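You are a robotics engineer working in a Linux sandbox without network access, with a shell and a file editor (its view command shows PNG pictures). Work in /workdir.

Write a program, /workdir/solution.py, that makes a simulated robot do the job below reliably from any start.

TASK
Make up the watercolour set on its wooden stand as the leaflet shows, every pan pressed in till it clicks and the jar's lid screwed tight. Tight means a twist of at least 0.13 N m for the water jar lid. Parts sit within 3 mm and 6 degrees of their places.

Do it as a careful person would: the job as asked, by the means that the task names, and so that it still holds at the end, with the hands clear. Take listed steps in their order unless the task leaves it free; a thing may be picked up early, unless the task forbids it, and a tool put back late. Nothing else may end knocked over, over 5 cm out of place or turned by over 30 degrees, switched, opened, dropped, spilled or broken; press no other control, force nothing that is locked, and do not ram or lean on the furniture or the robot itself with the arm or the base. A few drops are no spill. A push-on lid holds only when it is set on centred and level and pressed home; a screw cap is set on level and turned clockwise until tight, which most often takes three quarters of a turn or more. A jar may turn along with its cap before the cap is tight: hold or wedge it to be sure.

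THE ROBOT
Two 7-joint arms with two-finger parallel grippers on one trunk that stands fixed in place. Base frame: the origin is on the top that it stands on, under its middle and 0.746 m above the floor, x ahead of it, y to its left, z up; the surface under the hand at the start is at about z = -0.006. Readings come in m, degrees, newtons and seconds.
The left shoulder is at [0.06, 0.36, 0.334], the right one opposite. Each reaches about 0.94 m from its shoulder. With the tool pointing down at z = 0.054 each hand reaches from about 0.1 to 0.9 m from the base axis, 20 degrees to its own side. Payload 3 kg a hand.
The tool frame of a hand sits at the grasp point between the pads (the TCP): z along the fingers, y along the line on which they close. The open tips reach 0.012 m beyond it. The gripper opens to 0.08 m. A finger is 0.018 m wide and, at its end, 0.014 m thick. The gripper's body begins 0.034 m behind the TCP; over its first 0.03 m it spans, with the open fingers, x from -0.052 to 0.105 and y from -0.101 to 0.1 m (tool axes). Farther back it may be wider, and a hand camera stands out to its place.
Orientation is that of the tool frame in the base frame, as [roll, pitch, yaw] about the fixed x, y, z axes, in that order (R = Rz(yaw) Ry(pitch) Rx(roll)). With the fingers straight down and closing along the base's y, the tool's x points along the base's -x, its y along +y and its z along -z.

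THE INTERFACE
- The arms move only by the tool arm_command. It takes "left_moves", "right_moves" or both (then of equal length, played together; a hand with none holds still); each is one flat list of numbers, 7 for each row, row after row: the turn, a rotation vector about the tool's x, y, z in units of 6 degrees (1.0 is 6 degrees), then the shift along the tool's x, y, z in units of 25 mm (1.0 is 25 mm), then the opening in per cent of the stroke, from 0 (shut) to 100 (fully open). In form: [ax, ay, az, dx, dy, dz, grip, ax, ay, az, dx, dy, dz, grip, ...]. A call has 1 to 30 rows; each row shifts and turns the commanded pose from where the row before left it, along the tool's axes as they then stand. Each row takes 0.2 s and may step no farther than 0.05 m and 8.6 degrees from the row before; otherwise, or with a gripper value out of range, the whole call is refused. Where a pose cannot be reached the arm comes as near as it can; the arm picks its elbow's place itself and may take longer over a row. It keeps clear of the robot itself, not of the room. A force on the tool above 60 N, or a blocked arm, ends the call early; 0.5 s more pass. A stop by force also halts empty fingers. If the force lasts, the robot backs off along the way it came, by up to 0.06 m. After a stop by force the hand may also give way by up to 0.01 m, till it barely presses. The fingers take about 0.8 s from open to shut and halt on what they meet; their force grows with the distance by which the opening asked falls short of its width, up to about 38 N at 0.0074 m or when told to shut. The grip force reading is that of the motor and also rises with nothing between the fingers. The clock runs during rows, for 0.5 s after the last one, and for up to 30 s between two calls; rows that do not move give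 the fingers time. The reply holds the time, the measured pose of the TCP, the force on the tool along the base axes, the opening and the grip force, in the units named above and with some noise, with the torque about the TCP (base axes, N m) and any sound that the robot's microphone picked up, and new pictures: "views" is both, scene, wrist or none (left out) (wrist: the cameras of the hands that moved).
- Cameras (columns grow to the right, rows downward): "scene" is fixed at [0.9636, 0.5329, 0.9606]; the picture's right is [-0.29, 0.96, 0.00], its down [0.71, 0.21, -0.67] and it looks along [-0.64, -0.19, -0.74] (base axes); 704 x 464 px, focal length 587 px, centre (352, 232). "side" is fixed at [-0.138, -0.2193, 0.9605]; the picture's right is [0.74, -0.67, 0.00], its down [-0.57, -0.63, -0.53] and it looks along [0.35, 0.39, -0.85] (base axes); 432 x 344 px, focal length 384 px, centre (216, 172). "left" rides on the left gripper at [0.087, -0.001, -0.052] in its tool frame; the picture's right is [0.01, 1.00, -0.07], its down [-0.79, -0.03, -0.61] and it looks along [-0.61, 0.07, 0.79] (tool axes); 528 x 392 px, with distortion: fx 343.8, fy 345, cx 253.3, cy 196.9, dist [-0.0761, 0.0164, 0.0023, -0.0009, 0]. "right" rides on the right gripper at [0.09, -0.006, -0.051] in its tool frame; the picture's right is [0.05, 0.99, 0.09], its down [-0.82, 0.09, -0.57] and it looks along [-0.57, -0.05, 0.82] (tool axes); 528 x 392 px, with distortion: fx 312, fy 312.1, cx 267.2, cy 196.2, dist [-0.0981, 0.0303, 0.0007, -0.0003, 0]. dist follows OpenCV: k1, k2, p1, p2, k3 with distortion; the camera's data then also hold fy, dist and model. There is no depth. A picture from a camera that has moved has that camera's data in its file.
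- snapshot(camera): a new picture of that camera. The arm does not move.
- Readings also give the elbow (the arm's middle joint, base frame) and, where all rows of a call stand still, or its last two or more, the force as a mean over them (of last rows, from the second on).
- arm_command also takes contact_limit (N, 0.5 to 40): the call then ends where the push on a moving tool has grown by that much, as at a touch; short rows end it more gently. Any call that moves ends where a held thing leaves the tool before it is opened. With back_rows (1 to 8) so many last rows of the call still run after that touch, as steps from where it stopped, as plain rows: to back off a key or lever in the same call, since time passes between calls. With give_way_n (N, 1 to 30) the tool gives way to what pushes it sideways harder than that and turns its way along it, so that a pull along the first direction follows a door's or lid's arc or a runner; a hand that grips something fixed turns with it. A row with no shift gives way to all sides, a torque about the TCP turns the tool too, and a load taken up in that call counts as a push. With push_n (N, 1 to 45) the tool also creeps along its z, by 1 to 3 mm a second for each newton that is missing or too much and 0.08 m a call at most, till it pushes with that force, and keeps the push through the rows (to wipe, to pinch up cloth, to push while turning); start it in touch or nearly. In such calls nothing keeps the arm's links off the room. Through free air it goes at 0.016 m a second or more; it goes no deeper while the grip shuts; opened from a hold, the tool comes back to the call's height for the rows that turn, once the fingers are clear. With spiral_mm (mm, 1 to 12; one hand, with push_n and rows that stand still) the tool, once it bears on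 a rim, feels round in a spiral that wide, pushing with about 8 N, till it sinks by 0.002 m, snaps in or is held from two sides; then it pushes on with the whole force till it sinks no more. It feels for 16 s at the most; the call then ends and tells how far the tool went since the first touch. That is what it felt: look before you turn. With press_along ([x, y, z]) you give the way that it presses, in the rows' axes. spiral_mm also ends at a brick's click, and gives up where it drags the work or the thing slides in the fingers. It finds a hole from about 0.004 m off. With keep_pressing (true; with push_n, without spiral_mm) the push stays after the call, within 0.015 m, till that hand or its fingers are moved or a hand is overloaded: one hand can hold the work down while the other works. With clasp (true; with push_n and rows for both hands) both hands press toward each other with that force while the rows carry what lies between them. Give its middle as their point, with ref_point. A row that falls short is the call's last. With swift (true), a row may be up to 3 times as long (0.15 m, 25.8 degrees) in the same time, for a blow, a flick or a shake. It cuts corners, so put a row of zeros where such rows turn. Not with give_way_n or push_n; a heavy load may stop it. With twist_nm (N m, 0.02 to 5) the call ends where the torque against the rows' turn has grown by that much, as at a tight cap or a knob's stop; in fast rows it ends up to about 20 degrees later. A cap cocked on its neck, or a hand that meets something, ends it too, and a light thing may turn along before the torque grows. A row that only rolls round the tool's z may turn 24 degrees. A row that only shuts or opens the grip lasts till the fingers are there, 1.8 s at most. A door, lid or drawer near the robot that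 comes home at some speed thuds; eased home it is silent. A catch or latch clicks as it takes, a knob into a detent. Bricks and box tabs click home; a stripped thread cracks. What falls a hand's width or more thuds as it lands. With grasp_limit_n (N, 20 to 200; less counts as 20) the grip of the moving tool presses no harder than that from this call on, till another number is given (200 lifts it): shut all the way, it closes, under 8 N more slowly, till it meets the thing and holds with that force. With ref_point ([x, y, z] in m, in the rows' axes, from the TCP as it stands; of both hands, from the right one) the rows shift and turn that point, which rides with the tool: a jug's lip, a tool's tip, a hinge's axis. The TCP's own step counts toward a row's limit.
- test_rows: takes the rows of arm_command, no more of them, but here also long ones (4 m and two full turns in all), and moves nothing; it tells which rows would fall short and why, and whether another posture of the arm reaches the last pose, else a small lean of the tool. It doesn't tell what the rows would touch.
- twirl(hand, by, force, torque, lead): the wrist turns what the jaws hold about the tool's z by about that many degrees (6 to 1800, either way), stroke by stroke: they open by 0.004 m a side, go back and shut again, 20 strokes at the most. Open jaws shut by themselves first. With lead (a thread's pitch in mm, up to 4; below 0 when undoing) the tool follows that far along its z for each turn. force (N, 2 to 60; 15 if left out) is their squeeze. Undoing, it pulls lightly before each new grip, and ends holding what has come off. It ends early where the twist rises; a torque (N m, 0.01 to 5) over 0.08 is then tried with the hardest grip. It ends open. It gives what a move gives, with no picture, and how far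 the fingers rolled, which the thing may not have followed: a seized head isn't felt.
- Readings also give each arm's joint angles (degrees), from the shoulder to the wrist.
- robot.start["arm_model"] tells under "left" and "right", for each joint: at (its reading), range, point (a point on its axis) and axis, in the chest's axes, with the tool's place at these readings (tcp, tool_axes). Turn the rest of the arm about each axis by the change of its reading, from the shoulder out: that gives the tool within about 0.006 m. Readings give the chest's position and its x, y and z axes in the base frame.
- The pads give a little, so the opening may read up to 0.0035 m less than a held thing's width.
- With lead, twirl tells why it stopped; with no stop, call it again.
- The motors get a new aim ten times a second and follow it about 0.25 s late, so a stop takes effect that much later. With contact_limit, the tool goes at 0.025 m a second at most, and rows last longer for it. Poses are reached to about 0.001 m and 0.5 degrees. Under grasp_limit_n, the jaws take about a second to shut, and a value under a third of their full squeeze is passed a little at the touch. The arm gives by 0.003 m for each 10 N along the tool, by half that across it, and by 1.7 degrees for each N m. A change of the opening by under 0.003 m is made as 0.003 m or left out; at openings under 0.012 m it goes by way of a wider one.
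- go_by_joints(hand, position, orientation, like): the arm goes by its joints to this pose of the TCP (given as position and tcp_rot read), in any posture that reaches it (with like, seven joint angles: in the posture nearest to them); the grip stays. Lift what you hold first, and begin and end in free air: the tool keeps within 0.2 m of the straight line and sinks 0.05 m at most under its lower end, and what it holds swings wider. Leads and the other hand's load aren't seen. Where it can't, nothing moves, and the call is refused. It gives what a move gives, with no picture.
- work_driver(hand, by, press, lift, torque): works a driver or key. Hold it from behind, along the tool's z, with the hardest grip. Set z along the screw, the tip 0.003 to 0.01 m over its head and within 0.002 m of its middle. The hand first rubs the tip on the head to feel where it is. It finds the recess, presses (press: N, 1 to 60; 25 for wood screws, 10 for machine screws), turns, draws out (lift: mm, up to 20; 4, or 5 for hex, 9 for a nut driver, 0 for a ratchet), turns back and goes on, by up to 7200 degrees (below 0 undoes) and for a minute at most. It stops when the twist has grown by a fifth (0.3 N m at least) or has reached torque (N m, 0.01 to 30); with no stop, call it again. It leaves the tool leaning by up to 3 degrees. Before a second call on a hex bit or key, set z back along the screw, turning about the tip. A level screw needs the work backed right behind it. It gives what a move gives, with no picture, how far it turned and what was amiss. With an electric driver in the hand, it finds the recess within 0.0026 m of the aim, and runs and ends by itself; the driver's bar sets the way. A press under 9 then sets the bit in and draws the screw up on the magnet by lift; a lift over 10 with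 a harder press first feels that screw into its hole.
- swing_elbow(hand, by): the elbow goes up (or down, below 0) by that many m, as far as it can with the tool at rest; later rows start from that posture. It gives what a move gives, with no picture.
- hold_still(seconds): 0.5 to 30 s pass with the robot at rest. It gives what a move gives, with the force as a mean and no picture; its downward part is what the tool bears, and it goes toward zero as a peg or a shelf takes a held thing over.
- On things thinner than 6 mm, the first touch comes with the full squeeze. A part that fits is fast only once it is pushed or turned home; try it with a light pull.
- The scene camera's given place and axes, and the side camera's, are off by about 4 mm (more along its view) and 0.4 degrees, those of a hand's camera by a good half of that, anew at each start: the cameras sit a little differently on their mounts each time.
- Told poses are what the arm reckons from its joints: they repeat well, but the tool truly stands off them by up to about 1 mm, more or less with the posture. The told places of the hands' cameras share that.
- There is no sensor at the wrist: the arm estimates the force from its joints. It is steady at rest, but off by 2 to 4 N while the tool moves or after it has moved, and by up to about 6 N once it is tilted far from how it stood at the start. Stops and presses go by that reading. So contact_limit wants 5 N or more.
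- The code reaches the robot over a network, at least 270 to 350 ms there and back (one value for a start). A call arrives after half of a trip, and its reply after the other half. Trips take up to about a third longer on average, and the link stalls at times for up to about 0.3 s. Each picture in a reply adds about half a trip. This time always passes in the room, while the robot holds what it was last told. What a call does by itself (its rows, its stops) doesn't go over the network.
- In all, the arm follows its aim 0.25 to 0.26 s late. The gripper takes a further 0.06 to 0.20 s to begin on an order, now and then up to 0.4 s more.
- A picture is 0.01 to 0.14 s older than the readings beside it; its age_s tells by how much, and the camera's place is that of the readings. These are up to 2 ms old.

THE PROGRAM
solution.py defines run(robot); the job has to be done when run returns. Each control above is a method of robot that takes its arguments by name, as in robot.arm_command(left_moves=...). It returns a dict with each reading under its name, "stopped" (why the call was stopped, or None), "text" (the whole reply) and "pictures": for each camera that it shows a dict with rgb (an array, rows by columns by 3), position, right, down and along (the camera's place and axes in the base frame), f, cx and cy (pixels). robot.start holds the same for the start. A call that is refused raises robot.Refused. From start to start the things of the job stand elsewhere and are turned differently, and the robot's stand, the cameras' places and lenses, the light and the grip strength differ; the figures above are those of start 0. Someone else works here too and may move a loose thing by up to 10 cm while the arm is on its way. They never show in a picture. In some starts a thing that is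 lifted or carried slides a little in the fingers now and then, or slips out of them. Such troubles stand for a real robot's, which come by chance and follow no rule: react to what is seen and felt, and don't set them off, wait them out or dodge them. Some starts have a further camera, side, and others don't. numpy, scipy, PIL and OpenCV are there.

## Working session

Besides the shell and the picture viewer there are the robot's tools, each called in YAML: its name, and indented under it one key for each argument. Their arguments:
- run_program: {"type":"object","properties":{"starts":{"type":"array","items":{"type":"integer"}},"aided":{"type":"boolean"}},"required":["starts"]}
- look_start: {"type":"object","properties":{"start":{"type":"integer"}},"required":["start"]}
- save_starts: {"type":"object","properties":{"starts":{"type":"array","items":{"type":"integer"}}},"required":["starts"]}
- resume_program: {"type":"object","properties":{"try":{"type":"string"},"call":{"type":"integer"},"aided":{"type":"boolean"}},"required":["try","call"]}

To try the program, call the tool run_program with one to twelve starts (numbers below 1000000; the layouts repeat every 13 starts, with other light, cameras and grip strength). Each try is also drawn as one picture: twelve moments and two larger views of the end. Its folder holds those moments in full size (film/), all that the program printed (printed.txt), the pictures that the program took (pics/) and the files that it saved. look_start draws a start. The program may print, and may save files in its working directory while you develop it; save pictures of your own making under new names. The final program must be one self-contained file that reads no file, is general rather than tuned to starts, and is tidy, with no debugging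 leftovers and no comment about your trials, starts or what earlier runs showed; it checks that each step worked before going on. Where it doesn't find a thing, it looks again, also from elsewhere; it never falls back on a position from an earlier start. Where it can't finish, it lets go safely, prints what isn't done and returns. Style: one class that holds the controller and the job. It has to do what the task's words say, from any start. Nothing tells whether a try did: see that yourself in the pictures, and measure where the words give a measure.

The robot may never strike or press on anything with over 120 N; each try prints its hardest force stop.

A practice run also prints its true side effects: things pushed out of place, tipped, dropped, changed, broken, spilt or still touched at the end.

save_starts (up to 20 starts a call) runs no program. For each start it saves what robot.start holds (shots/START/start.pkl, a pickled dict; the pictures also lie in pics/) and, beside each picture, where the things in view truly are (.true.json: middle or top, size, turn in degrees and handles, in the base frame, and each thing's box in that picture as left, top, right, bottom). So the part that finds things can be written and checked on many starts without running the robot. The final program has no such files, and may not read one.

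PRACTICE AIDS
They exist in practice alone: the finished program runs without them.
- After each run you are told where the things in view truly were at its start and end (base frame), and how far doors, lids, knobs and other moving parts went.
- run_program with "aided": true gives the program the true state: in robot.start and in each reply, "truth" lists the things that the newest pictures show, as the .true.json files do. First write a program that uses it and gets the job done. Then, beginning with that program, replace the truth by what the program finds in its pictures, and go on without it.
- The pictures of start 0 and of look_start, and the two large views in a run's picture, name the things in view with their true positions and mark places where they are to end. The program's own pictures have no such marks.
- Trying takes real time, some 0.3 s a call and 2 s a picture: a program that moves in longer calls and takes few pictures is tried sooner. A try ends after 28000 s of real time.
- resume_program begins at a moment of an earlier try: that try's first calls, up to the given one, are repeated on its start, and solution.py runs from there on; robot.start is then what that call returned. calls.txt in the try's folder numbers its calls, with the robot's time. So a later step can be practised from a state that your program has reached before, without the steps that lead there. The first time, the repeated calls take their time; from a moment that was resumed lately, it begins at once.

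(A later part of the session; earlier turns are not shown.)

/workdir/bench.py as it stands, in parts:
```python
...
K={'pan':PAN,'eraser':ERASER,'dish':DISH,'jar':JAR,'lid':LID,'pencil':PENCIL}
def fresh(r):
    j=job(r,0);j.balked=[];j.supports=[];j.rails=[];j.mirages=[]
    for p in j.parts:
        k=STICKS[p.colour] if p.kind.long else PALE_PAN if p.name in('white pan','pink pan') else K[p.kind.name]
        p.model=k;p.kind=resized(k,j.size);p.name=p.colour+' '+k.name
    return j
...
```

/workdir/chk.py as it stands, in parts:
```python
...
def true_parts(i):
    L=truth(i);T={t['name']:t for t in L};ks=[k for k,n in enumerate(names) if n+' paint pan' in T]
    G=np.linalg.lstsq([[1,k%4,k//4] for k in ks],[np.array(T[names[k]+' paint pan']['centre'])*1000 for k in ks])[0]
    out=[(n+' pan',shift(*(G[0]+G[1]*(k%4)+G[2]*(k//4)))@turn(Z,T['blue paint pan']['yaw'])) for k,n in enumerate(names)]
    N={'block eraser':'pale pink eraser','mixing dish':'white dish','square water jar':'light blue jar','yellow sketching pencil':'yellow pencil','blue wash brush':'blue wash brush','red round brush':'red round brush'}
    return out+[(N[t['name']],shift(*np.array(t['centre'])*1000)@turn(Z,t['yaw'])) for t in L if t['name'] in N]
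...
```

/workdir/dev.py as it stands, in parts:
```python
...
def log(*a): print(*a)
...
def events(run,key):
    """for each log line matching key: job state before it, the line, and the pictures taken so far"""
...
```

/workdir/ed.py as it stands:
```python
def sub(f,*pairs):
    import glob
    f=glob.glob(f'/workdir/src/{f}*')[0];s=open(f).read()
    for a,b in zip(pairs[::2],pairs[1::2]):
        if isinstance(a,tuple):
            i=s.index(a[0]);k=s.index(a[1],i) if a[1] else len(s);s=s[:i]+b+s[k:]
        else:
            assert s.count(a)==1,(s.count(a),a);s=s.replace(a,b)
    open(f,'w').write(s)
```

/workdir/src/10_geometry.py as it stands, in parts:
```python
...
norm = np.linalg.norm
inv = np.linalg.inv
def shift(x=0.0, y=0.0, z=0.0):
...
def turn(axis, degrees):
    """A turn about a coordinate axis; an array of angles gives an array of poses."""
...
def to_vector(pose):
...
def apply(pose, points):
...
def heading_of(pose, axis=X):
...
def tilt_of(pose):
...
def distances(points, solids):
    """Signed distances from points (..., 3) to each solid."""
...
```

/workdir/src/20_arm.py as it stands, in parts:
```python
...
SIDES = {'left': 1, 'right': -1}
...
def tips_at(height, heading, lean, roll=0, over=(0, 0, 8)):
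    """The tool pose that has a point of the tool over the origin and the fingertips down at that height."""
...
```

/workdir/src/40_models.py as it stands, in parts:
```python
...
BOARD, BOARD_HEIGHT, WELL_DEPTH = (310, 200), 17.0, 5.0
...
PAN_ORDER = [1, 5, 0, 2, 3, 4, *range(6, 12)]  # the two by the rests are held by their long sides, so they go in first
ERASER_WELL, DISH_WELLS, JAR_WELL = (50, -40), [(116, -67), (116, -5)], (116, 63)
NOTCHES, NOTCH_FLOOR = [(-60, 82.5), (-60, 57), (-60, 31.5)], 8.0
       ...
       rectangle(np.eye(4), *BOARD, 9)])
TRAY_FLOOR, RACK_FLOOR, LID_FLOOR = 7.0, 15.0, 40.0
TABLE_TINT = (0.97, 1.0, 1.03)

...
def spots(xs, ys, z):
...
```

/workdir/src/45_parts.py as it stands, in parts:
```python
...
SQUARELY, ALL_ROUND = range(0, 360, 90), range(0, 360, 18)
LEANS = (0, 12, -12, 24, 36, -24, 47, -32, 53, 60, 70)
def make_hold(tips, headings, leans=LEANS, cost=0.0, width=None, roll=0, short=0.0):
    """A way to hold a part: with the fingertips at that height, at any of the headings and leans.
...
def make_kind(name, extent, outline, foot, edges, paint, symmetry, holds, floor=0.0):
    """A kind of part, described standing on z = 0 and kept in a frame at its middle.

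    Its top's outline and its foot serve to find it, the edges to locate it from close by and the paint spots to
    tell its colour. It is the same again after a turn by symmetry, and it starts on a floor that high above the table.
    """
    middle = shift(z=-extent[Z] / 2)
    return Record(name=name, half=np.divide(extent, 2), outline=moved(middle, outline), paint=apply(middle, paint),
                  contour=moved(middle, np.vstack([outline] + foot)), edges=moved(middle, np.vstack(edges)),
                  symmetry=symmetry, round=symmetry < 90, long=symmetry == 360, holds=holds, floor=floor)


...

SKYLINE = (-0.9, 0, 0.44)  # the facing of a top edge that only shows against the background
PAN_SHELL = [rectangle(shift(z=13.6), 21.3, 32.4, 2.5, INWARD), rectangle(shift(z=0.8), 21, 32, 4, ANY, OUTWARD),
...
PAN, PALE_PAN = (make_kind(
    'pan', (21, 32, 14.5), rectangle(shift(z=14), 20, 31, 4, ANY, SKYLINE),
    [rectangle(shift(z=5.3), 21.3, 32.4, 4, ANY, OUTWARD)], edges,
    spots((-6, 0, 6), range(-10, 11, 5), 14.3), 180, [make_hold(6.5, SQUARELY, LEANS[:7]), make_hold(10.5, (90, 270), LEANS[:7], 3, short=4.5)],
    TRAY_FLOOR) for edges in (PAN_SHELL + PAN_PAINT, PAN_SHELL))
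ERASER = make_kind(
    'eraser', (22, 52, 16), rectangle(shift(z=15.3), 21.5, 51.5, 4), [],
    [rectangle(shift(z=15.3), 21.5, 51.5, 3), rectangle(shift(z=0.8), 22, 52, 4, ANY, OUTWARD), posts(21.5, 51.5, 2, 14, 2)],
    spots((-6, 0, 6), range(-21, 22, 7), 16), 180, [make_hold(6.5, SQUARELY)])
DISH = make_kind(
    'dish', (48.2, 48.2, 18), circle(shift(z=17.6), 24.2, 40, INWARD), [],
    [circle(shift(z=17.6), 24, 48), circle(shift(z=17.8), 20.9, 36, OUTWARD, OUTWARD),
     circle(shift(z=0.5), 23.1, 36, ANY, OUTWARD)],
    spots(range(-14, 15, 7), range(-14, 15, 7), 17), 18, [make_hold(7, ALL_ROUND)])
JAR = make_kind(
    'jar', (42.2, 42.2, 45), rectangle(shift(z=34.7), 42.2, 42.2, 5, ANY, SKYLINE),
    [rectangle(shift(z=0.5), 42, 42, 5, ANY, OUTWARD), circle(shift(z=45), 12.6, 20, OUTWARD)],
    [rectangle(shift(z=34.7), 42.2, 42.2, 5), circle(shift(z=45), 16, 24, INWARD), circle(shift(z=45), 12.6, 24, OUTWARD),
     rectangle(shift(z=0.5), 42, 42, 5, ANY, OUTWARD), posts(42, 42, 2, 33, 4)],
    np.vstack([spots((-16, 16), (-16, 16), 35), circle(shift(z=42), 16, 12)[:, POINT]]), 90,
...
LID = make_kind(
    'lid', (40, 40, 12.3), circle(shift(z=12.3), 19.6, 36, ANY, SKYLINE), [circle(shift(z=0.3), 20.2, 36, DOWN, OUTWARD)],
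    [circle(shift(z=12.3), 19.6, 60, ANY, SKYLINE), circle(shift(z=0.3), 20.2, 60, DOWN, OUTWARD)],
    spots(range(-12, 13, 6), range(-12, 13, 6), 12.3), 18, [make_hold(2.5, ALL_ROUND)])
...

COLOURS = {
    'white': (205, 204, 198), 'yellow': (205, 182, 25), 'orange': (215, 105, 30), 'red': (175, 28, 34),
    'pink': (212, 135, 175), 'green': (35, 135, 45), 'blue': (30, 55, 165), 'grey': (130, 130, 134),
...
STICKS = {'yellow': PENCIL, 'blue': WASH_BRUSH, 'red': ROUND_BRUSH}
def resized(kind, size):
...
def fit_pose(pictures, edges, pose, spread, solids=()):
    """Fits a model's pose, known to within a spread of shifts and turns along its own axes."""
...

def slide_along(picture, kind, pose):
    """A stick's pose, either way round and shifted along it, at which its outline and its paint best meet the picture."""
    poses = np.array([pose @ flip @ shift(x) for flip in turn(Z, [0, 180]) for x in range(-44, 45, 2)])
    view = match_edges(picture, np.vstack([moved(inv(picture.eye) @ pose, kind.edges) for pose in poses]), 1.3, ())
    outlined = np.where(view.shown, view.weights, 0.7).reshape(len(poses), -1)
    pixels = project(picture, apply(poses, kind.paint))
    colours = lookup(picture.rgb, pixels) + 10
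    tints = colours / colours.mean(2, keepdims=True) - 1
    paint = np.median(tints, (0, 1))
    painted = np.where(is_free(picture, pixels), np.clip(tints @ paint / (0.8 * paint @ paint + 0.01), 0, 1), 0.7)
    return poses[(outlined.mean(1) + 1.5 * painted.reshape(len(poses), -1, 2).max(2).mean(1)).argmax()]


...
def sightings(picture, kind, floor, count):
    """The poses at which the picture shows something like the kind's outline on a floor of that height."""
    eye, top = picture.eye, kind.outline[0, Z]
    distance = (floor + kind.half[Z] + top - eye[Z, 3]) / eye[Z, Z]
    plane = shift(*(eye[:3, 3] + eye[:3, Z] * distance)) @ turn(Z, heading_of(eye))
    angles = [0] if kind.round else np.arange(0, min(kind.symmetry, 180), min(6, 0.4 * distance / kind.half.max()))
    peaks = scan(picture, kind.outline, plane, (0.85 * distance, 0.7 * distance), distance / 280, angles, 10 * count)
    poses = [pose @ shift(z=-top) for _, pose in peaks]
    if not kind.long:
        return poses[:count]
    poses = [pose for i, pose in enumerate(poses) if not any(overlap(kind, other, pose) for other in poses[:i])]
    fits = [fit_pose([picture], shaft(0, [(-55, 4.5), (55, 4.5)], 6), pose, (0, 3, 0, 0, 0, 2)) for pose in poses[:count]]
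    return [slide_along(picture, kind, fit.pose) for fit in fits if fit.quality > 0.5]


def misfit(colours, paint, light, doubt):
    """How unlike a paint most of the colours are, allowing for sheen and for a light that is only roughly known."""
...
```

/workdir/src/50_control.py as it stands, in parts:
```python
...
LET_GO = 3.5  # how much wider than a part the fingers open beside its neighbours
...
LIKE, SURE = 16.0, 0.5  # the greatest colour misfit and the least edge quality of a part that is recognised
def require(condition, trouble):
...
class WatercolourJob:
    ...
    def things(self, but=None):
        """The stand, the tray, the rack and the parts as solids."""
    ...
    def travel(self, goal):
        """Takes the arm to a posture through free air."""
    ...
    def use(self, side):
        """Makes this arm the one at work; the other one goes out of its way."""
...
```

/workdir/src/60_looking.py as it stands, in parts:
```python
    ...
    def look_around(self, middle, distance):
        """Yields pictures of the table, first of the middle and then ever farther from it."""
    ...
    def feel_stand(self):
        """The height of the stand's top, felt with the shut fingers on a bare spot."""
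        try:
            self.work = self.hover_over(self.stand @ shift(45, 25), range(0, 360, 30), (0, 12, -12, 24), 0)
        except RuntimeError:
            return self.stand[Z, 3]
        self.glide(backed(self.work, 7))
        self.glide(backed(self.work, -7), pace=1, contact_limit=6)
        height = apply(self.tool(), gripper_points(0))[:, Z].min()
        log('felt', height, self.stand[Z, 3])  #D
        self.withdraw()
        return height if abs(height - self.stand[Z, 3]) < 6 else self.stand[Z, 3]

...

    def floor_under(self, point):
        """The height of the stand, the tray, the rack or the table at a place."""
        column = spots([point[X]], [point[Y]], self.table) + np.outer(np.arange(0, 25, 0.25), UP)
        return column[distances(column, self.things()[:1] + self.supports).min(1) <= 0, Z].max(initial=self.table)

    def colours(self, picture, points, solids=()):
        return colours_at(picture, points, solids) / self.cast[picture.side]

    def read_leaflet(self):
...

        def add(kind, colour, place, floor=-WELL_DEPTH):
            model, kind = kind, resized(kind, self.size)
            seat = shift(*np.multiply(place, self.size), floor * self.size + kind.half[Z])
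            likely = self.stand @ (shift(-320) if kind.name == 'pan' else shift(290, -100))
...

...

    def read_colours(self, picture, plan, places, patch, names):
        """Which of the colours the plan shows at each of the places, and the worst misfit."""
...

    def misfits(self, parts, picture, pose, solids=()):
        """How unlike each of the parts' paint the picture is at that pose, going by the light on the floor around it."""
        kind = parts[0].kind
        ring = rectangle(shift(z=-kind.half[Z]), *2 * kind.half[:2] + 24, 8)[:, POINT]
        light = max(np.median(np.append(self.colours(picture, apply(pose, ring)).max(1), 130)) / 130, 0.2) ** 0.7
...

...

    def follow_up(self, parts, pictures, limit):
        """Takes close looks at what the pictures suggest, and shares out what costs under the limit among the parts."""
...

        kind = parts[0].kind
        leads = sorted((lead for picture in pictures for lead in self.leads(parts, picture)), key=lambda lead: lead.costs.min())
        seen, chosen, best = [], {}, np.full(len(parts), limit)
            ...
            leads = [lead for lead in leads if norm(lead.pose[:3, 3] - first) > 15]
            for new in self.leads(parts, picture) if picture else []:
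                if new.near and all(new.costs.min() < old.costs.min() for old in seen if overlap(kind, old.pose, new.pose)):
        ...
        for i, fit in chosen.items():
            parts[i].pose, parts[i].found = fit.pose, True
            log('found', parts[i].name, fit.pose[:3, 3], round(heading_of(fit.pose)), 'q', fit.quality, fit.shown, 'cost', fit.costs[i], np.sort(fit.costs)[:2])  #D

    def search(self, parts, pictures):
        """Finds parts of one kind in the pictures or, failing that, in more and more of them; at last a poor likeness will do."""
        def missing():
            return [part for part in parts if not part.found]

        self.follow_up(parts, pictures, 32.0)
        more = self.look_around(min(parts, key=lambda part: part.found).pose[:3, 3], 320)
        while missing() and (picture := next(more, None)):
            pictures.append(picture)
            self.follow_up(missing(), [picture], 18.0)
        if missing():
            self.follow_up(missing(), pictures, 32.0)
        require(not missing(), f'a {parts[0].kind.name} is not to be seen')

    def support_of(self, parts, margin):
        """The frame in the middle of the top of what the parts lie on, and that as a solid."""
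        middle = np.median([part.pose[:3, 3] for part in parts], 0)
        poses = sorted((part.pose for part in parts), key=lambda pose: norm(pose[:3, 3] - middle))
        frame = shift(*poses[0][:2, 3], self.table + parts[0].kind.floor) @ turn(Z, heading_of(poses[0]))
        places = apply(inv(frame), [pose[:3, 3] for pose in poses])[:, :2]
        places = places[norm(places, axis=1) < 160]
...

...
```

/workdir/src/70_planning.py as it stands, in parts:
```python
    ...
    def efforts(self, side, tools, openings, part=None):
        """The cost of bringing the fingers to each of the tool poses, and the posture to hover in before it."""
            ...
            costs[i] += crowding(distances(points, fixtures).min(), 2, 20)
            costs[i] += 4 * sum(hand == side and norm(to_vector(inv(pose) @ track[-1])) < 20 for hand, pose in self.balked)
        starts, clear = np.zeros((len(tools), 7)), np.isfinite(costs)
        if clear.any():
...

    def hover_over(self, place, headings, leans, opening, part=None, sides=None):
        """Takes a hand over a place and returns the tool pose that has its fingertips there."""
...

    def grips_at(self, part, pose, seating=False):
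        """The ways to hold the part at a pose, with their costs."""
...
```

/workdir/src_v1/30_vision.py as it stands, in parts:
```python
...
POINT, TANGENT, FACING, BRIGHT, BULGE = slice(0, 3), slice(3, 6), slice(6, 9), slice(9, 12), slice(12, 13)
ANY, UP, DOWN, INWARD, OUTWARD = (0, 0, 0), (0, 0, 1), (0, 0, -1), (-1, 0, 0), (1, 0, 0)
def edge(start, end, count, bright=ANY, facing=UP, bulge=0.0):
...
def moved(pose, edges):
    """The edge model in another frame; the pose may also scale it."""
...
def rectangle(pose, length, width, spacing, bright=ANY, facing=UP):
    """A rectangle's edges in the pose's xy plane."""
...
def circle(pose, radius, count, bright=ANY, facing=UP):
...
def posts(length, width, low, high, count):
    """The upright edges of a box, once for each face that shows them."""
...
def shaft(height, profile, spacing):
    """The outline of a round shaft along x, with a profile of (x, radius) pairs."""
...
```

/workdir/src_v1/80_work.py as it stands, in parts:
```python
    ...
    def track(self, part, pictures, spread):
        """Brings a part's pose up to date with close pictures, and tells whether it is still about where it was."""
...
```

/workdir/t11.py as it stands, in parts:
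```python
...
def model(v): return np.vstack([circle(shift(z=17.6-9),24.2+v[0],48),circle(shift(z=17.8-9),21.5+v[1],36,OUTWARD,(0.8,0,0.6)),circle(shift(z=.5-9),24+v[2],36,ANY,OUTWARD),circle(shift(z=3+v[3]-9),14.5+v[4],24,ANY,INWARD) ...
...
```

```bash
cd /workdir && cp -r src src_v2 && python - <<'E'
from ed import sub
sub('40',"TRAY_FLOOR, RACK_FLOOR, LID_FLOOR = 7.0, 15.0, 40.0\n",
"TRAY_FLOOR, RACK_FLOOR = 7.0, 15.0\nLID_FLOOR, LID_TRAVEL, LID_PITCH = 36.2, 5.5, 3.0  # where the lid meets the thread, and how it goes down from there\n")
sub('45',
"symmetry=symmetry, round=symmetry < 90, long=symmetry == 360, holds=holds, floor=floor)",
"symmetry=symmetry, round=symmetry < 90, long=extent[X] > 100, holds=holds, floor=floor,\n                  fallen=False, colour=None)",
"SKYLINE = (-0.9","""def make_fallen(name, extent, symmetry, marks=(), paint_xs=(-4, 0, 4), neck=0.0, colour=None):
    \"\"\"A box-shaped part that has fallen on its head or on its side, with its top and any neck toward x.\"\"\"
    length, width, height = np.subtract(extent, (neck, 0, 0))
    top = rectangle(shift(-neck / 2, z=height), length, width, 3, ANY, SKYLINE)
    foot = rectangle(shift(-neck / 2, z=0.5), length, width, 4, ANY, OUTWARD)
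    sides = moved(shift(-neck / 2), posts(length, width, 2, height - 2, int(height / 7)))
    kind = make_kind(name, extent, top, [foot], [top, foot, sides, *marks], spots(paint_xs, np.arange(-2, 3) * width / 6, height),
                     symmetry, [make_hold(height / 3, SQUARELY, LEANS[:9])])
    kind.fallen, kind.colour = True, colour
    return kind


SKYLINE = (-0.9""",
"\nCOLOURS = {","""FALLEN = [
    *(make_fallen('pan', (14, width, height), 360, [edge((-1.7, -width / 2, height), (-1.7, width / 2, height), 8, INWARD)],
                  (0.6, 2, 3.4)) for width, height in ((32.2, 21.2), (21.2, 32.2))),
    make_fallen('pan', (21, 32, 14.5), 180, colour='white'),
    make_fallen('eraser', (16, 52, 22), 180), make_fallen('eraser', (16, 22, 52), 180),
    make_fallen('jar', (45, 42.2, 42.2), 360, [shaft(21.1, [(13, 16), (22.5, 16)], 1.5),
                                              circle(shift(22.5, z=21.1) @ turn(Y, 90), 16, 36, ANY, OUTWARD)], (-16, -5, 6), 10.3)]

COLOURS = {""",
"def slide_along",'''def locate(pictures, kind, pose, solids, tilt):
    """Fits a part's pose as lying level, unless it meets the edges clearly better with a tilt of about that much."""
    level = shift(*pose[:3, 3]) @ turn(Z, heading_of(pose))
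    fit = fit_pose(pictures, kind.edges, level, (4, 3, 0, 0, 0, 2) if kind.long else (3, 3, 2, 0, 0, 4), solids)
    for start in [fit.pose] + [pose] * int(tilt_of(pose) > 1):
        if tilt and fit.quality < 0.9 and not kind.long:
            tilted = fit_pose(pictures, kind.edges, start, (2, 2, 2.5, tilt, tilt, 3), solids)
            if tilted.quality > fit.quality + 0.06 and tilt_of(tilted.pose) > 4:
                fit = tilted
    return fit


def slide_along''',
"np.arange(0, min(kind.symmetry, 180), min(6","np.arange(0, 180 if kind.long else kind.symmetry, min(6",
"        return poses[:count]\n","        return [pose @ flip for pose in poses[:count] for flip in turn(Z, range(0, kind.symmetry, 180))]\n")

sub('60',
("    def floor_under","    def colours("),'',
("        def add(kind","    def read_colours"),
'''        def add(step, model, colour, place, floor=-WELL_DEPTH):
            kinds = [resized(kind, self.size) for kind in [model] + FALLEN if kind.name == model.name]
            seat = shift(*np.multiply(place, self.size), floor * self.size + kinds[0].half[Z])
            likely = self.stand @ (shift(-320) if model.name == 'pan' else shift(290, -100))
            self.parts.append(Record(name=f'{colour} {model.name}', step=step, model=model, kinds=kinds, kind=kinds[0],
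                                     colour=colour, seat=seat, pose=likely, found=False, seated=False, fast=False,
                                     moves=0, setbacks=0))

        for index in PAN_ORDER:
            add(index // 6, PALE_PAN if pans[index] in ('white', 'pink') else PAN, pans[index], wells[index])
        add(2, ERASER, 'pale pink', ERASER_WELL)
        for well in DISH_WELLS:
            add(2, DISH, 'white', well)
        add(2, JAR, 'light blue', JAR_WELL)
        for colour, notch in zip(sticks, NOTCHES):
            add(3, STICKS[colour], colour, notch, NOTCH_FLOOR)
        add(3, LID, 'black', JAR_WELL, LID_FLOOR)

''',
("    def misfits","    def follow_up"),
'''    def misfits(self, parts, kind, picture, pose, solids):
        """How unlike each of the parts' paint the picture is at that pose, going by the light on the floor around it."""
        ring = rectangle(shift(z=-kind.half[Z]), *2 * kind.half[:2] + 24, 8)[:, POINT]
        light = max(np.median(np.append(self.colours(picture, apply(pose, ring)).max(1), 130)) / 130, 0.2) ** 0.7
        paint = self.colours(picture, apply(pose, kind.paint), solids)
        return np.array([misfit(paint, COLOURS[kind.colour or part.colour], light, 0.35) for part in parts])

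    def strays(self, kind, picture):
        """Yields poses at which the picture shows something like the kind, lying on whatever is beneath it."""
        eye, ground = picture.eye[:3, 3], self.things() + self.supports
        floors = self.table + np.arange(34, -0.1, -0.5)
        known = [part.pose[:3, 3] + part.kind.half * UP - eye for part in self.parts if part.found and part.kind.name == kind.name]
        for pose in sightings(picture, kind, self.table + 14, 60 if kind.name == 'pan' else 15):
            ray = pose[:3, 3] + kind.half * UP - eye
            feet = eye + np.outer((floors + 2 * kind.half[Z] - eye[Z]) / ray[Z], ray) - 2 * kind.half * UP
            pose[:3, 3] = feet[np.argmax(np.r_[distances(feet[:-1], ground).min(1) <= 0, True])] + kind.half * UP
            if all(norm(np.cross(ray, top)) / norm(ray) > (13 if kind.fallen else 7) for top in known):
                yield pose

    def leads(self, parts, picture, anywhere):
        """What a picture shows that may be one of the parts, which are of one model: fits with a cost for each part.

        They are looked for upright on the floor that they start on or, with anywhere, lying anyhow on anything.
        """
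        upright, fixtures, eye = parts[0].kinds[0], self.fixtures(), picture.eye[:3, 3]
        solids = fixtures + self.things()
        if anywhere:
            guesses = [(upright, self.stand @ part.seat) for part in parts]
            guesses += [(kind, pose) for kind in parts[0].kinds for pose in self.strays(kind, picture)]
        else:
            count = 3 * sum(part.kind.name == upright.name for part in self.parts) + 8
            guesses = [(upright, pose) for pose in sightings(picture, upright, self.table + upright.floor, count)]
        found = []
        for kind, pose in guesses:
            if (distances(pose[:3, 3], solids + self.mirages).min() < -4
                    or self.misfits(parts, kind, picture, pose, ()).min() > 3 * LIKE):
                continue
            near = norm(pose[:3, 3] - eye) < 360
            if near or kind.long:
                fit = locate([picture], kind, pose, solids, 10 * anywhere)
            else:
                fit = fit_pose([picture], kind.contour, pose, (3, 3, 2, 0, 0, 4), solids)
            if fit.quality > SURE and fit.shown > 0.45:
                fit.kind, fit.near, misfits = kind, near, self.misfits(parts, kind, picture, fit.pose, fixtures)
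                doubt = 25 * (1 - fit.quality) + 10 * (1 - fit.shown) + 3 * kind.fallen + tilt_of(fit.pose) / 10
                fit.costs = np.where(misfits < LIKE, misfits + doubt, np.inf)
                fit.pose[:3, 3] = eye + (fit.pose[:3, 3] - eye) * (pose[Z, 3] - eye[Z]) / (fit.pose[Z, 3] - eye[Z])
                found += [fit] * bool(np.isfinite(fit.costs).any())
        return found

''',
"    def follow_up(self, parts, pictures, limit):","    def follow_up(self, parts, pictures, limit, anywhere):",
"self.leads(parts, picture)), key","self.leads(parts, picture, anywhere)),\n                       key",
"for new in self.leads(parts, picture) if","for new in self.leads(parts, picture, anywhere) if",
"        kind = parts[0].kind\n        leads","        kind = parts[0].kinds[0]\n        leads",
"parts[i].pose, parts[i].found = fit.pose, True","parts[i].kind, parts[i].pose, parts[i].found = fit.kind, fit.pose, True",
"np.sort(fit.costs)[:2])  #D","np.sort(fit.costs)[:2], 'FALLEN' * fit.kind.fallen, fit.kind.half, tilt_of(fit.pose))  #D",
("    def search(","    def support_of"),
'''    def search(self, parts, pictures):
        """Finds parts of one model in the pictures or, failing that, in more and more of them; at last a poor likeness will do."""
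        def missing():
            return [part for part in parts if not part.found]

        for limit in (14.0, 22.0):
            if missing():
                self.follow_up(missing(), pictures, limit, False)
        more, pictures = self.look_around(min(parts, key=lambda part: part.found).pose[:3, 3], 300), list(pictures)
        for count, limit in ((5, 12.0), (100, 17.0), (0, 30.0)):
            if missing():
                self.follow_up(missing(), pictures, limit, True)
            some = islice(more, count)
            while missing() and (picture := next(some, None)):
                pictures.append(picture)
                self.follow_up(missing(), [picture], limit, True)
        if missing():
            raise LookupError(f'the {missing()[0].name} is not to be seen')

''')

sub('70',
'''            costs[i] += 4 * sum(hand == side and norm(to_vector(inv(pose) @ track[-1])) < 20 for hand, pose in self.balked)
''','''            costs[i] += sum(6 / (1 + (norm(to_vector(inv(pose) @ track[-1])) / 12) ** 2) for hand, pose in self.balked if hand == side)
''',
("    def hover_over","    def grips_at"),
'''    def hover_over(self, place, leans, opening, part=None, sides=SIDES, sweep=(0,)):
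        """Takes a hand over a place and returns the tool pose that has its fingertips there, with room for a sweep of turns."""
        tools = np.array([place @ tips_at(0, heading, lean, over=(-8 * np.sign(lean), 0, 11))
                          for lean in leans for heading in range(0, 360, 30 // len(sweep))])
        options = []
        for side in sides:
            costs, starts = zip(*(self.efforts(side, tools @ turn(Z, angle), [opening] * len(tools), part) for angle in sweep))
            costs = np.max(costs, 0) + np.nan_to_num(np.abs(starts[-1] - starts[0]).max(1)) / 100 + 1.5 * (side != self.side)
            options += [(cost, side, tool, start) for cost, tool, start in zip(costs, tools, starts[0])]
        cost, side, tool, start = min(options, key=lambda option: option[0])
        require(np.isfinite(cost), 'no hand gets there')
        self.head_for(side, start, tool)
        self.opening[side] = opening
        return tool

    def head_for(self, side, posture, tool):
        """Takes an arm to the posture in which it hovers before the tool pose."""
        self.venture = side, tool
        self.use(side)
        self.travel(posture)

''',
("    def grips_at",None),
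'''    def grips_at(self, part, spot=None):
        """The ways to hold the part at a spot, or else in its seat, with their costs."""
        kind, found = part.kind, []
        for hold in kind.holds:
            pose = shift(z=hold.short) @ self.stand @ part.seat if spot is None else spot
            grips = np.array([tips_at(hold.tips * self.size - kind.half[Z], *angles, hold.roll) for angles in hold.turns])
            widths = np.array([hold.width * self.size if hold.width else 2 * kind.half[X if heading % 180 else Y]
                               for heading, _ in hold.turns])
            for side in SIDES:
                costs, starts = self.efforts(side, pose @ grips, widths + LET_GO, part)
                found += [Record(cost=cost + hold.cost, side=side, hold=hold, heading=heading, lean=lean, grip=grip, width=width,
                                 posture=start, spot=spot) for (heading, lean), grip, width, cost, start
                          in zip(hold.turns, grips, widths, costs, starts) if np.isfinite(cost)]
        return found

    def best_move(self, kind, takes, puts):
        """The cheapest pair of a grip to take a part with and one to put it down with that are the same hold on it."""
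        moves = [Record(cost=take.cost + put.cost + 0.7 * (take.side != self.side), take=take, put=put)
                 for take in takes for put in puts if take.lean == put.lean and take.side == put.side
                 and take.hold is put.hold and (take.heading - put.heading) % kind.symmetry == 0]
        return min(moves, key=lambda move: move.cost, default=Record(cost=np.inf))

    def waysides(self, part, tipped=0):
        """Yields poses in which the part can be set down on a bare spot, tipped toward its base by that angle."""
        half, others = part.kind.half, self.things(part) + self.fixtures()
        shape = spots(np.linspace(-half[X], half[X], 21), np.linspace(-half[Y], half[Y], 7), 0)
        for spot in [(self.stand @ shift(65 * self.size, 25 * self.size))[:3, 3]] + self.bare_spots:
            for heading in SQUARELY if part.kind.fallen else [0]:
                pose = shift(*spot) @ turn(Z, heading_of(self.stand) + heading)
                if distances(apply(pose, shape) + (0, 0, 7), others).min() > 5:
                    pose = pose @ turn(Y, -tipped)
                    yield shift(z=np.abs(pose[Z, :3]) @ half) @ pose

    def plan(self, part):
        """The next move for a part: onto its base if it has fallen, else to its seat; or to a spot on the way to that."""
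        kind, takes = part.kind, self.grips_at(part, part.pose)
        if kind.fallen:
            puts = [put for pose in islice(self.waysides(part, 70), 12) for put in self.grips_at(part, pose)]
        else:
            puts = self.grips_at(part)
        require(takes and puts, f'no hand gets at the {part.name}')
        best = self.best_move(kind, takes, puts)
        for pose in self.waysides(part):
            if best.cost > 4 + min(take.cost for take in takes) + min(put.cost for put in puts):
                there = self.grips_at(part, pose)
                move = self.best_move(kind, takes, there)
                move.cost += self.best_move(kind, there, puts).cost + 2
                best = min(best, move, key=lambda option: option.cost)
        require(np.isfinite(best.cost), f'no hand can bring the {part.name} to its place')
        log('PLAN', part.name, best.take.side, best.take.heading, best.put.heading, 'lean', best.take.lean, 'tips', round(best.take.hold.tips, 1), best.take.hold.roll, 'cost', best.take.cost, best.put.cost, None if best.put.spot is None else best.put.spot[:3, 3], best.take.posture.round(), best.put.posture.round())  #D
        return best

''')
sub('60',"self.hover_over(self.stand @ shift(45, 25), range(0, 360, 30), (0, 12, -12, 24), 0)","self.hover_over(self.stand @ shift(45, 25), (0, 12, -12, 24), 0, sides=[self.side])")
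E
cat > t18.py <<'E'
# level vs tilted fit qualities for all two-view inspections, against the aided truth
from bench import *
import dev
for r in sys.argv[1:]:
    r=r.split('/')[-1];o=[]
    for j,l,pics in events(r,'SEAT'):
        name=re.match(r'\s*SEAT (.*) (True|False)',l)[1]
        if 'brush' in name or 'pencil' in name or 'lid' in name: continue
        T=pics[-1].truth;T=T['things'] if isinstance(T,dict) else T
        key=name.replace(' pan',' paint pan') if 'pan' in name else name.split()[-1]
        T=[t for t in T if key in t['name']]
        if not T: continue
        t=min(T,key=lambda t:norm(np.array(t['centre'][:2])*1000-pics[-1].tool[:2,3]))
        part=[p for p in j.parts if p.name==name and not getattr(p,'done',getattr(p,'fast',0))][0];kind=resized(PALE_PAN if name in('white pan','pink pan') else K[part.kind.name],j.size)
        pose=shift(*np.array(t['centre'])*1000)@turn(Z,t['yaw']);j.rails=j.supports=[];S=j.things(part)+j.fixtures()
        a=fit_pose(pics[-2:],kind.edges,pose,(3,3,2,0,0,4),S);b=fit_pose(pics[-2:],kind.edges,a.pose,(2,2,2.5,5,5,3),S)
        o.append(f"{name.split()[-1][:4]} T{t['tilt']} {a.quality:.2f}>{b.quality:.2f} t{tilt_of(b.pose):.0f} z{a.values[2]:.1f}")
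    print(r,' | '.join(o))
E
python t18.py runs/014_*
```

```text
014_start12 eras T0 0.93>1.00 t5 z-0.6 | eras T0 0.84>0.91 t3 z0.1 | eras T0 0.94>0.95 t3 z0.2 | dish T0 1.00>1.00 t1 z-1.0 | jar T0 0.95>0.96 t0 z0.6 | jar T0 0.83>0.83 t0 z1.0 | jar T0 0.86>0.88 t0 z0.7
014_start4 eras T0 0.84>0.97 t3 z0.9 | dish T0 0.96>0.96 t0 z0.6 | dish T0 0.91>0.91 t0 z0.6
014_start9 eras T0 0.95>0.95 t2 z0.0 | dish T0 1.00>1.00 t1 z-0.8 | dish T0 1.00>1.00 t2 z-0.9 | jar T0 0.99>0.98 t0 z0.6
```

```bash
cd /workdir && ls && wc -l src/* && cat build.py && cat ed.py
```

```text
bench.py
build.py
chk.py
crop.py
dev.py
ed.py
ev.py
exp
fit1.pkl
fit1.py
kin.py
lg.py
m1.py
m2.py
m3.py
m4.py
mont.py
mount1.pkl
ortho.py
pics
runs
shots
solution.py
src
src_v1
src_v2
start0
t1.py
t10.py
t11.py
t12.py
t13.py
t14.py
t15.py
t16.py
t17.py
t18.py
t2.py
t3.py
t4.py
t5.py
t6.py
t7.py
t8.py
t9.py
tab.py
v
vis0.py
   93 src/10_geometry.py
  130 src/20_arm.py
  242 src/30_vision.py
   79 src/40_models.py
  175 src/45_parts.py
  235 src/50_control.py
  305 src/60_looking.py
   93 src/70_planning.py
  198 src/80_work.py
 1550 total
import glob,sys
final='final' in sys.argv
s=''.join(open(f).read() for f in sorted(glob.glob('src/*.py')))
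if final: s=''.join(l for l in s.splitlines(True) if '#D' not in l)
else: s+='\n'+open('exp/logger.py').read()+'\n'+open('exp/'+(sys.argv[1] if len(sys.argv)>1 else 'full')+'.py').read()
compile(s,'solution.py','exec');open('solution.py','w').write(s);print(len(s.splitlines()),'lines')
def sub(f,*pairs):
    import glob
    f=glob.glob(f'/workdir/src/{f}*')[0];s=open(f).read()
    for a,b in zip(pairs[::2],pairs[1::2]):
        if isinstance(a,tuple):
            i=s.index(a[0]);k=s.index(a[1],i) if a[1] else len(s);s=s[:i]+b+s[k:]
        else:
            assert s.count(a)==1,(s.count(a),a);s=s.replace(a,b)
    open(f,'w').write(s)
```

```bash
cd /workdir && cat src/00* src/10* src/20* 2>/dev/null
```

```text
"""Makes up the watercolour set on its wooden stand as the leaflet shows.

Lengths are in millimetres and angles in degrees; a pose is a 4 x 4 matrix in the base frame.
"""
from itertools import islice
from types import SimpleNamespace as Record

import cv2
import numpy as np
from scipy.ndimage import gaussian_filter1d
from scipy.optimize import linear_sum_assignment
from scipy.sparse.csgraph import dijkstra
from scipy.spatial.transform import Rotation

# ---------------------------------------------------------------- geometry

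X, Y, Z = range(3)
norm = np.linalg.norm
inv = np.linalg.inv


def shift(x=0.0, y=0.0, z=0.0):
    pose = np.eye(4)
    pose[:3, 3] = x, y, z
    return pose


def turn(axis, degrees):
    """A turn about a coordinate axis; an array of angles gives an array of poses."""
    angle = np.radians(degrees)
    pose = np.zeros(np.shape(angle) + (4, 4))
    i, j = (axis + 1) % 3, (axis + 2) % 3
    pose[..., axis, axis] = pose[..., 3, 3] = 1
    pose[..., i, i] = pose[..., j, j] = np.cos(angle)
    pose[..., j, i] = np.sin(angle)
    pose[..., i, j] = -pose[..., j, i]
    return pose


def to_pose(vector):
    """The pose of a shift and a rotation vector."""
    pose = shift(*vector[:3])
    pose[:3, :3] = cv2.Rodrigues(np.radians(vector[3:6]))[0]
    return pose


def to_vector(pose):
    return np.r_[pose[:3, 3], Rotation.from_matrix(pose[:3, :3]).as_rotvec(degrees=True)]


def apply(pose, points):
    return np.asarray(points, float) @ np.swapaxes(pose[..., :3, :3], -1, -2) + pose[..., None, :3, 3]


def heading_of(pose, axis=X):
    return np.degrees(np.arctan2(pose[Y, axis], pose[X, axis]))


def tilt_of(pose):
    return np.degrees(np.arccos(np.clip(pose[Z, Z], -1, 1)))


def solid(pose, half=(0, 0, 0), radius=0.0, pad=0.0):
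    """A box about a pose, widened by radius around its z and by pad all round."""
    return np.r_[inv(pose)[:3].ravel(), half, radius, pad]


def padded(solids, pad):
    return [np.r_[one[:-1], one[-1] + pad] for one in solids]


def distances(points, solids):
    """Signed distances from points (..., 3) to each solid."""
    solids = np.asarray(solids, np.float32)
    flat = np.reshape(points, (-1, 3)).astype(np.float32)
    x, y, z = (np.abs(flat @ solids[:, 4 * i:4 * i + 3].T + solids[:, 4 * i + 3]) - solids[:, 12 + i]
               for i in (X, Y, Z))

    def corner(a, b):
        return np.sqrt(np.maximum(a, 0) ** 2 + np.maximum(b, 0) ** 2) + np.minimum(np.maximum(a, b), 0)

    gaps = corner(corner(x, y) - solids[:, 15], z) - solids[:, 16]
    return gaps.reshape(np.shape(points)[:-1] + (len(solids),))


def clearance(centres, radii, solids, far=60.0):
    """The least gap between each set of balls (..., n, 3) and the solids, counted up to far."""
    low, high = centres.reshape(-1, 3).min(0), centres.reshape(-1, 3).max(0)
    near = distances((low + high) / 2, solids) < norm(high - low) / 2 + np.max(radii) + far
    gaps = distances(centres, np.asarray(solids)[near]).min(-1, initial=1e4) - radii
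    return np.minimum(gaps.min(-1), far)


# ---------------------------------------------------------------- the robot's shape and reach

SIDES = {'left': 1, 'right': -1}
OTHER = {'left': 'right', 'right': 'left'}
MIRROR = np.outer([1, -1, 1, 1], [1, -1, 1, 1])  # the left arm is the right one's mirror image
SHOULDER = shift(60, -360, 334)
UPPER_ARM, FOREARM, WRIST = (82.5, 0, 316), (-82.5, 0, 384), (-88, 0, 207)
JOINT_RANGE = np.array([[-164, 164], [-99, 99], [-164, 164], [28, 174], [-164, 164], [-33, 179], [-209, 119]])
JOINT_COMFORT = np.array([25, 15, 25, 12, 25, 20, 20])
PARKED = np.array([-60.0, -38, 0, 128, 0, 90, -45])
STROKE = 80.0
LENS = shift(89, 0, -52) @ turn(Y, -32)  # about where a hand camera sits, z into its free view

# Balls (x, y, z, radius) that cover the links from the shoulder to the wrist, in the links' frames.
LINK_BALLS = [np.array(balls, float) for balls in (
    [(0, 55, 0, 72), (0, -55, 0, 72), (0, 0, 100, 65), (0, 0, 170, 60)],
    [(-82, 0, -80, 60), (-40, 30, -30, 60), (0, 55, 0, 60)],
    [(0, -55, 0, 60), (-45, -30, 40, 60), (-82, 0, 95, 60)],
    [(0, 0, -230, 58), (0, 25, -180, 50), (0, 60, -130, 35), (0, 80, -80, 33), (0, 75, 0, 55)],
    [(0, 0, 0, 56), (-44, 0, 0, 50), (-88, 0, -35, 52), (-88, 0, 15, 52)])]
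HAND_BALLS = np.array([(0, 0, -140, 47), (-38, -38, -125, 35), (-35, 0, -60, 23), (60, 0, -75, 15), (97, 0, -65, 25)]
                      + [(0, y, z, 30) for y in (-76, -40, 0, 40, 76) for z in (-62, -92)], float)
ARM_RADII = np.vstack(LINK_BALLS + [HAND_BALLS])[:, 3]
UPPER_BALLS, LOWER_BALLS, WRIST_BALLS = slice(0, 4), slice(4, 21), slice(14, None)

MAST = [solid(shift(0, 0, 15), (0, 0, 30), 52), solid(shift(0, 0, 65), (0, 0, 22), 40),
        solid(shift(-23, 0, 97), (92, 28, 11)), solid(shift(-87, 0, 104), (0, 0, 17), 30),
        solid(shift(-3, 0, 100) @ turn(Y, -14) @ shift(z=450), (0, 0, 450), 19)]
FEET = {side: [solid(shift(60, 360 * sign, 60), (0, 0, 70), 76), solid(shift(60, 360 * sign, 200), (0, 0, 70), 64),
               solid(shift(-25, 360 * sign, 40), (45, 70, 50), 25)] for side, sign in SIDES.items()}
PLATES = [solid(shift(25, 355 * sign, -20), (135, 96, 20)) for sign in SIDES.values()]


def tool_pose(point, heading, lean=0.0):
    """Fingers down with the hand camera looking toward heading; lean raises the camera's side."""
    return shift(*point) @ turn(Z, heading) @ turn(Y, 180 + np.asarray(lean))


def tips_at(height, heading, lean, roll=0, over=(0, 0, 8)):
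    """The tool pose that has a point of the tool over the origin and the fingertips down at that height."""
    pose = tool_pose((0, 0, 0), heading) @ turn(X, roll) @ turn(Y, lean) @ inv(shift(*over))
    return shift(z=height - apply(pose, [(-9, 0, 12), (9, 0, 12)])[:, Z].min()) @ pose


def backed(poses, way):
    """Tool poses drawn back by that way: first straight up, then along the fingers and on upward."""
    along = max(way - 20, 0)
    poses = poses @ shift(z=-along)
    poses[..., Z, 3] += way - along + along * np.maximum(0.8 + poses[..., Z, Z], 0)
    return poses


def viewing(target, distance, heading, lean):
    """The tool pose at which the hand camera looks at the target from that distance."""
    return tool_pose(target, heading, lean) @ shift(*-LENS[:3, 3] - distance * LENS[:3, Z])


def link_frames(side, joints):
    """The frames of the five links and of the tool for postures (..., 7)."""
    q = np.moveaxis(np.asarray(joints, float), -1, 0)
    frames = [SHOULDER @ turn(Z, q[0]) @ turn(Y, q[1])]
    for step in (turn(Z, q[2]) @ shift(*UPPER_ARM), turn(Y, q[3]), shift(*FOREARM) @ turn(Z, q[4]),
                 turn(Y, q[5]), shift(*WRIST) @ turn(Z, q[6])):
        frames.append(frames[-1] @ step)
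    return frames if side == 'right' else [frame * MIRROR for frame in frames]


def arm_balls(side, frames):
    flip = [1, -SIDES[side], 1]
    return np.concatenate([apply(frame, balls[:, :3] * flip)
                           for frame, balls in zip(frames, LINK_BALLS + [HAND_BALLS])], -2)


def self_clearance(balls):
    gaps = norm(balls[..., UPPER_BALLS, None, :] - balls[..., None, WRIST_BALLS, :], axis=-1)
    return (gaps - ARM_RADII[UPPER_BALLS, None] - ARM_RADII[WRIST_BALLS]).min((-1, -2))


def gripper_points(opening):
    """Points on the fingers and on the underside of the gripper, in the tool frame."""
    fingers = [(x, sign * (opening / 2 + y), z) for sign in (-1, 1) for x in (-9, -3, 3, 9)
               for z, thick in ((12, 14), (2, 14), (-8, 15), (-20, 21)) for y in (0, thick / 2, thick)]
    body = [(x, y, z) for y in np.linspace(-101, 101, 13) for x, z in ((-16, -34), (16, -34), (-29, -62), (29, -62))]
    cameras = [(x, y, z) for y in (-18, 18) for x, z in ((-35, -36), (-52, -42), (80, -48), (105, -42), (120, -62))]
    return np.array(fingers + body + cameras, float)


def postures(side, poses):
    """Postures (..., n, 7) that give each tool pose, over a sweep of the last joint; NaN where there is none."""
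    poses = np.asarray(poses) if side == 'right' else np.asarray(poses) * MIRROR
    q7 = np.arange(-206.0, 118, 3)
    wrist = inv(SHOULDER) @ poses[..., None, :, :] @ (turn(Z, -q7) @ inv(shift(*WRIST)))
    reach = np.einsum('...ij,...i->...j', wrist[..., :3, :3], wrist[..., :3, 3])
    upper, fore = norm(UPPER_ARM), norm(FOREARM)
    upper_angle, fore_angle = np.arctan2(UPPER_ARM[X], UPPER_ARM[Z]), np.arctan2(FOREARM[X], FOREARM[Z])
    found = []
    with np.errstate(invalid='ignore', divide='ignore'):
        bend = np.arccos(((reach ** 2).sum(-1) - upper ** 2 - fore ** 2) / (2 * upper * fore))
        q4 = np.degrees(bend + upper_angle - fore_angle)
        across = upper * np.sin(fore_angle - bend) + FOREARM[X]
        along = upper * np.cos(fore_angle - bend) + FOREARM[Z]
        swivel = np.arcsin(-reach[..., Y] / across)
        for twist in (swivel, np.copysign(np.pi, swivel) - swivel):
            q6 = np.degrees(np.arctan2(across * np.cos(twist), along) - np.arctan2(reach[..., X], reach[..., Z]))
            q5, q6 = np.degrees(twist), (q6 + 90) % 360 - 90
            r = wrist @ turn(Y, -q6) @ turn(Z, -q5) @ turn(Y, -q4)
            for sign in (1, -1):
                q1 = np.degrees(np.arctan2(sign * r[..., Y, Z], sign * r[..., X, Z]))
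                q2 = np.degrees(sign * np.arccos(r[..., Z, Z]))
                q3 = np.degrees(np.arctan2(sign * r[..., Z, Y], -sign * r[..., Z, X]))
                found.append(np.stack([q1, q2, q3, q4, q5, q6, q7 + 0 * q1], -1))
    found = np.concatenate(found, -2)
    found[~((found > JOINT_RANGE[:, 0] + 1.5) & (found < JOINT_RANGE[:, 1] - 1.5)).all(-1)] = np.nan
    return found


def strain(joints):
    """How awkward postures are: near the joints' ends or with the elbow swung out."""
    margin = np.minimum(joints - JOINT_RANGE[:, 0], JOINT_RANGE[:, 1] - joints)
    cost = 4 * (np.maximum(1 - margin / JOINT_COMFORT, 0) ** 2).sum(-1)
    cost += (joints[..., 4] / 80) ** 2 + (joints[..., 2] / 90) ** 2 + np.maximum(1 - joints[..., 3] / 70, 0)
    cost += 4 * np.sin(np.radians(joints[..., 1:3])).prod(-1) ** 2
    return np.nan_to_num(cost, nan=np.inf)


def crowding(gap, least, ample):
    """A cost that is nil for an ample gap and infinite under the least one."""
    return np.where(gap < least, np.inf, 3 * np.maximum((ample - gap) / (ample - least), 0) ** 2)
```

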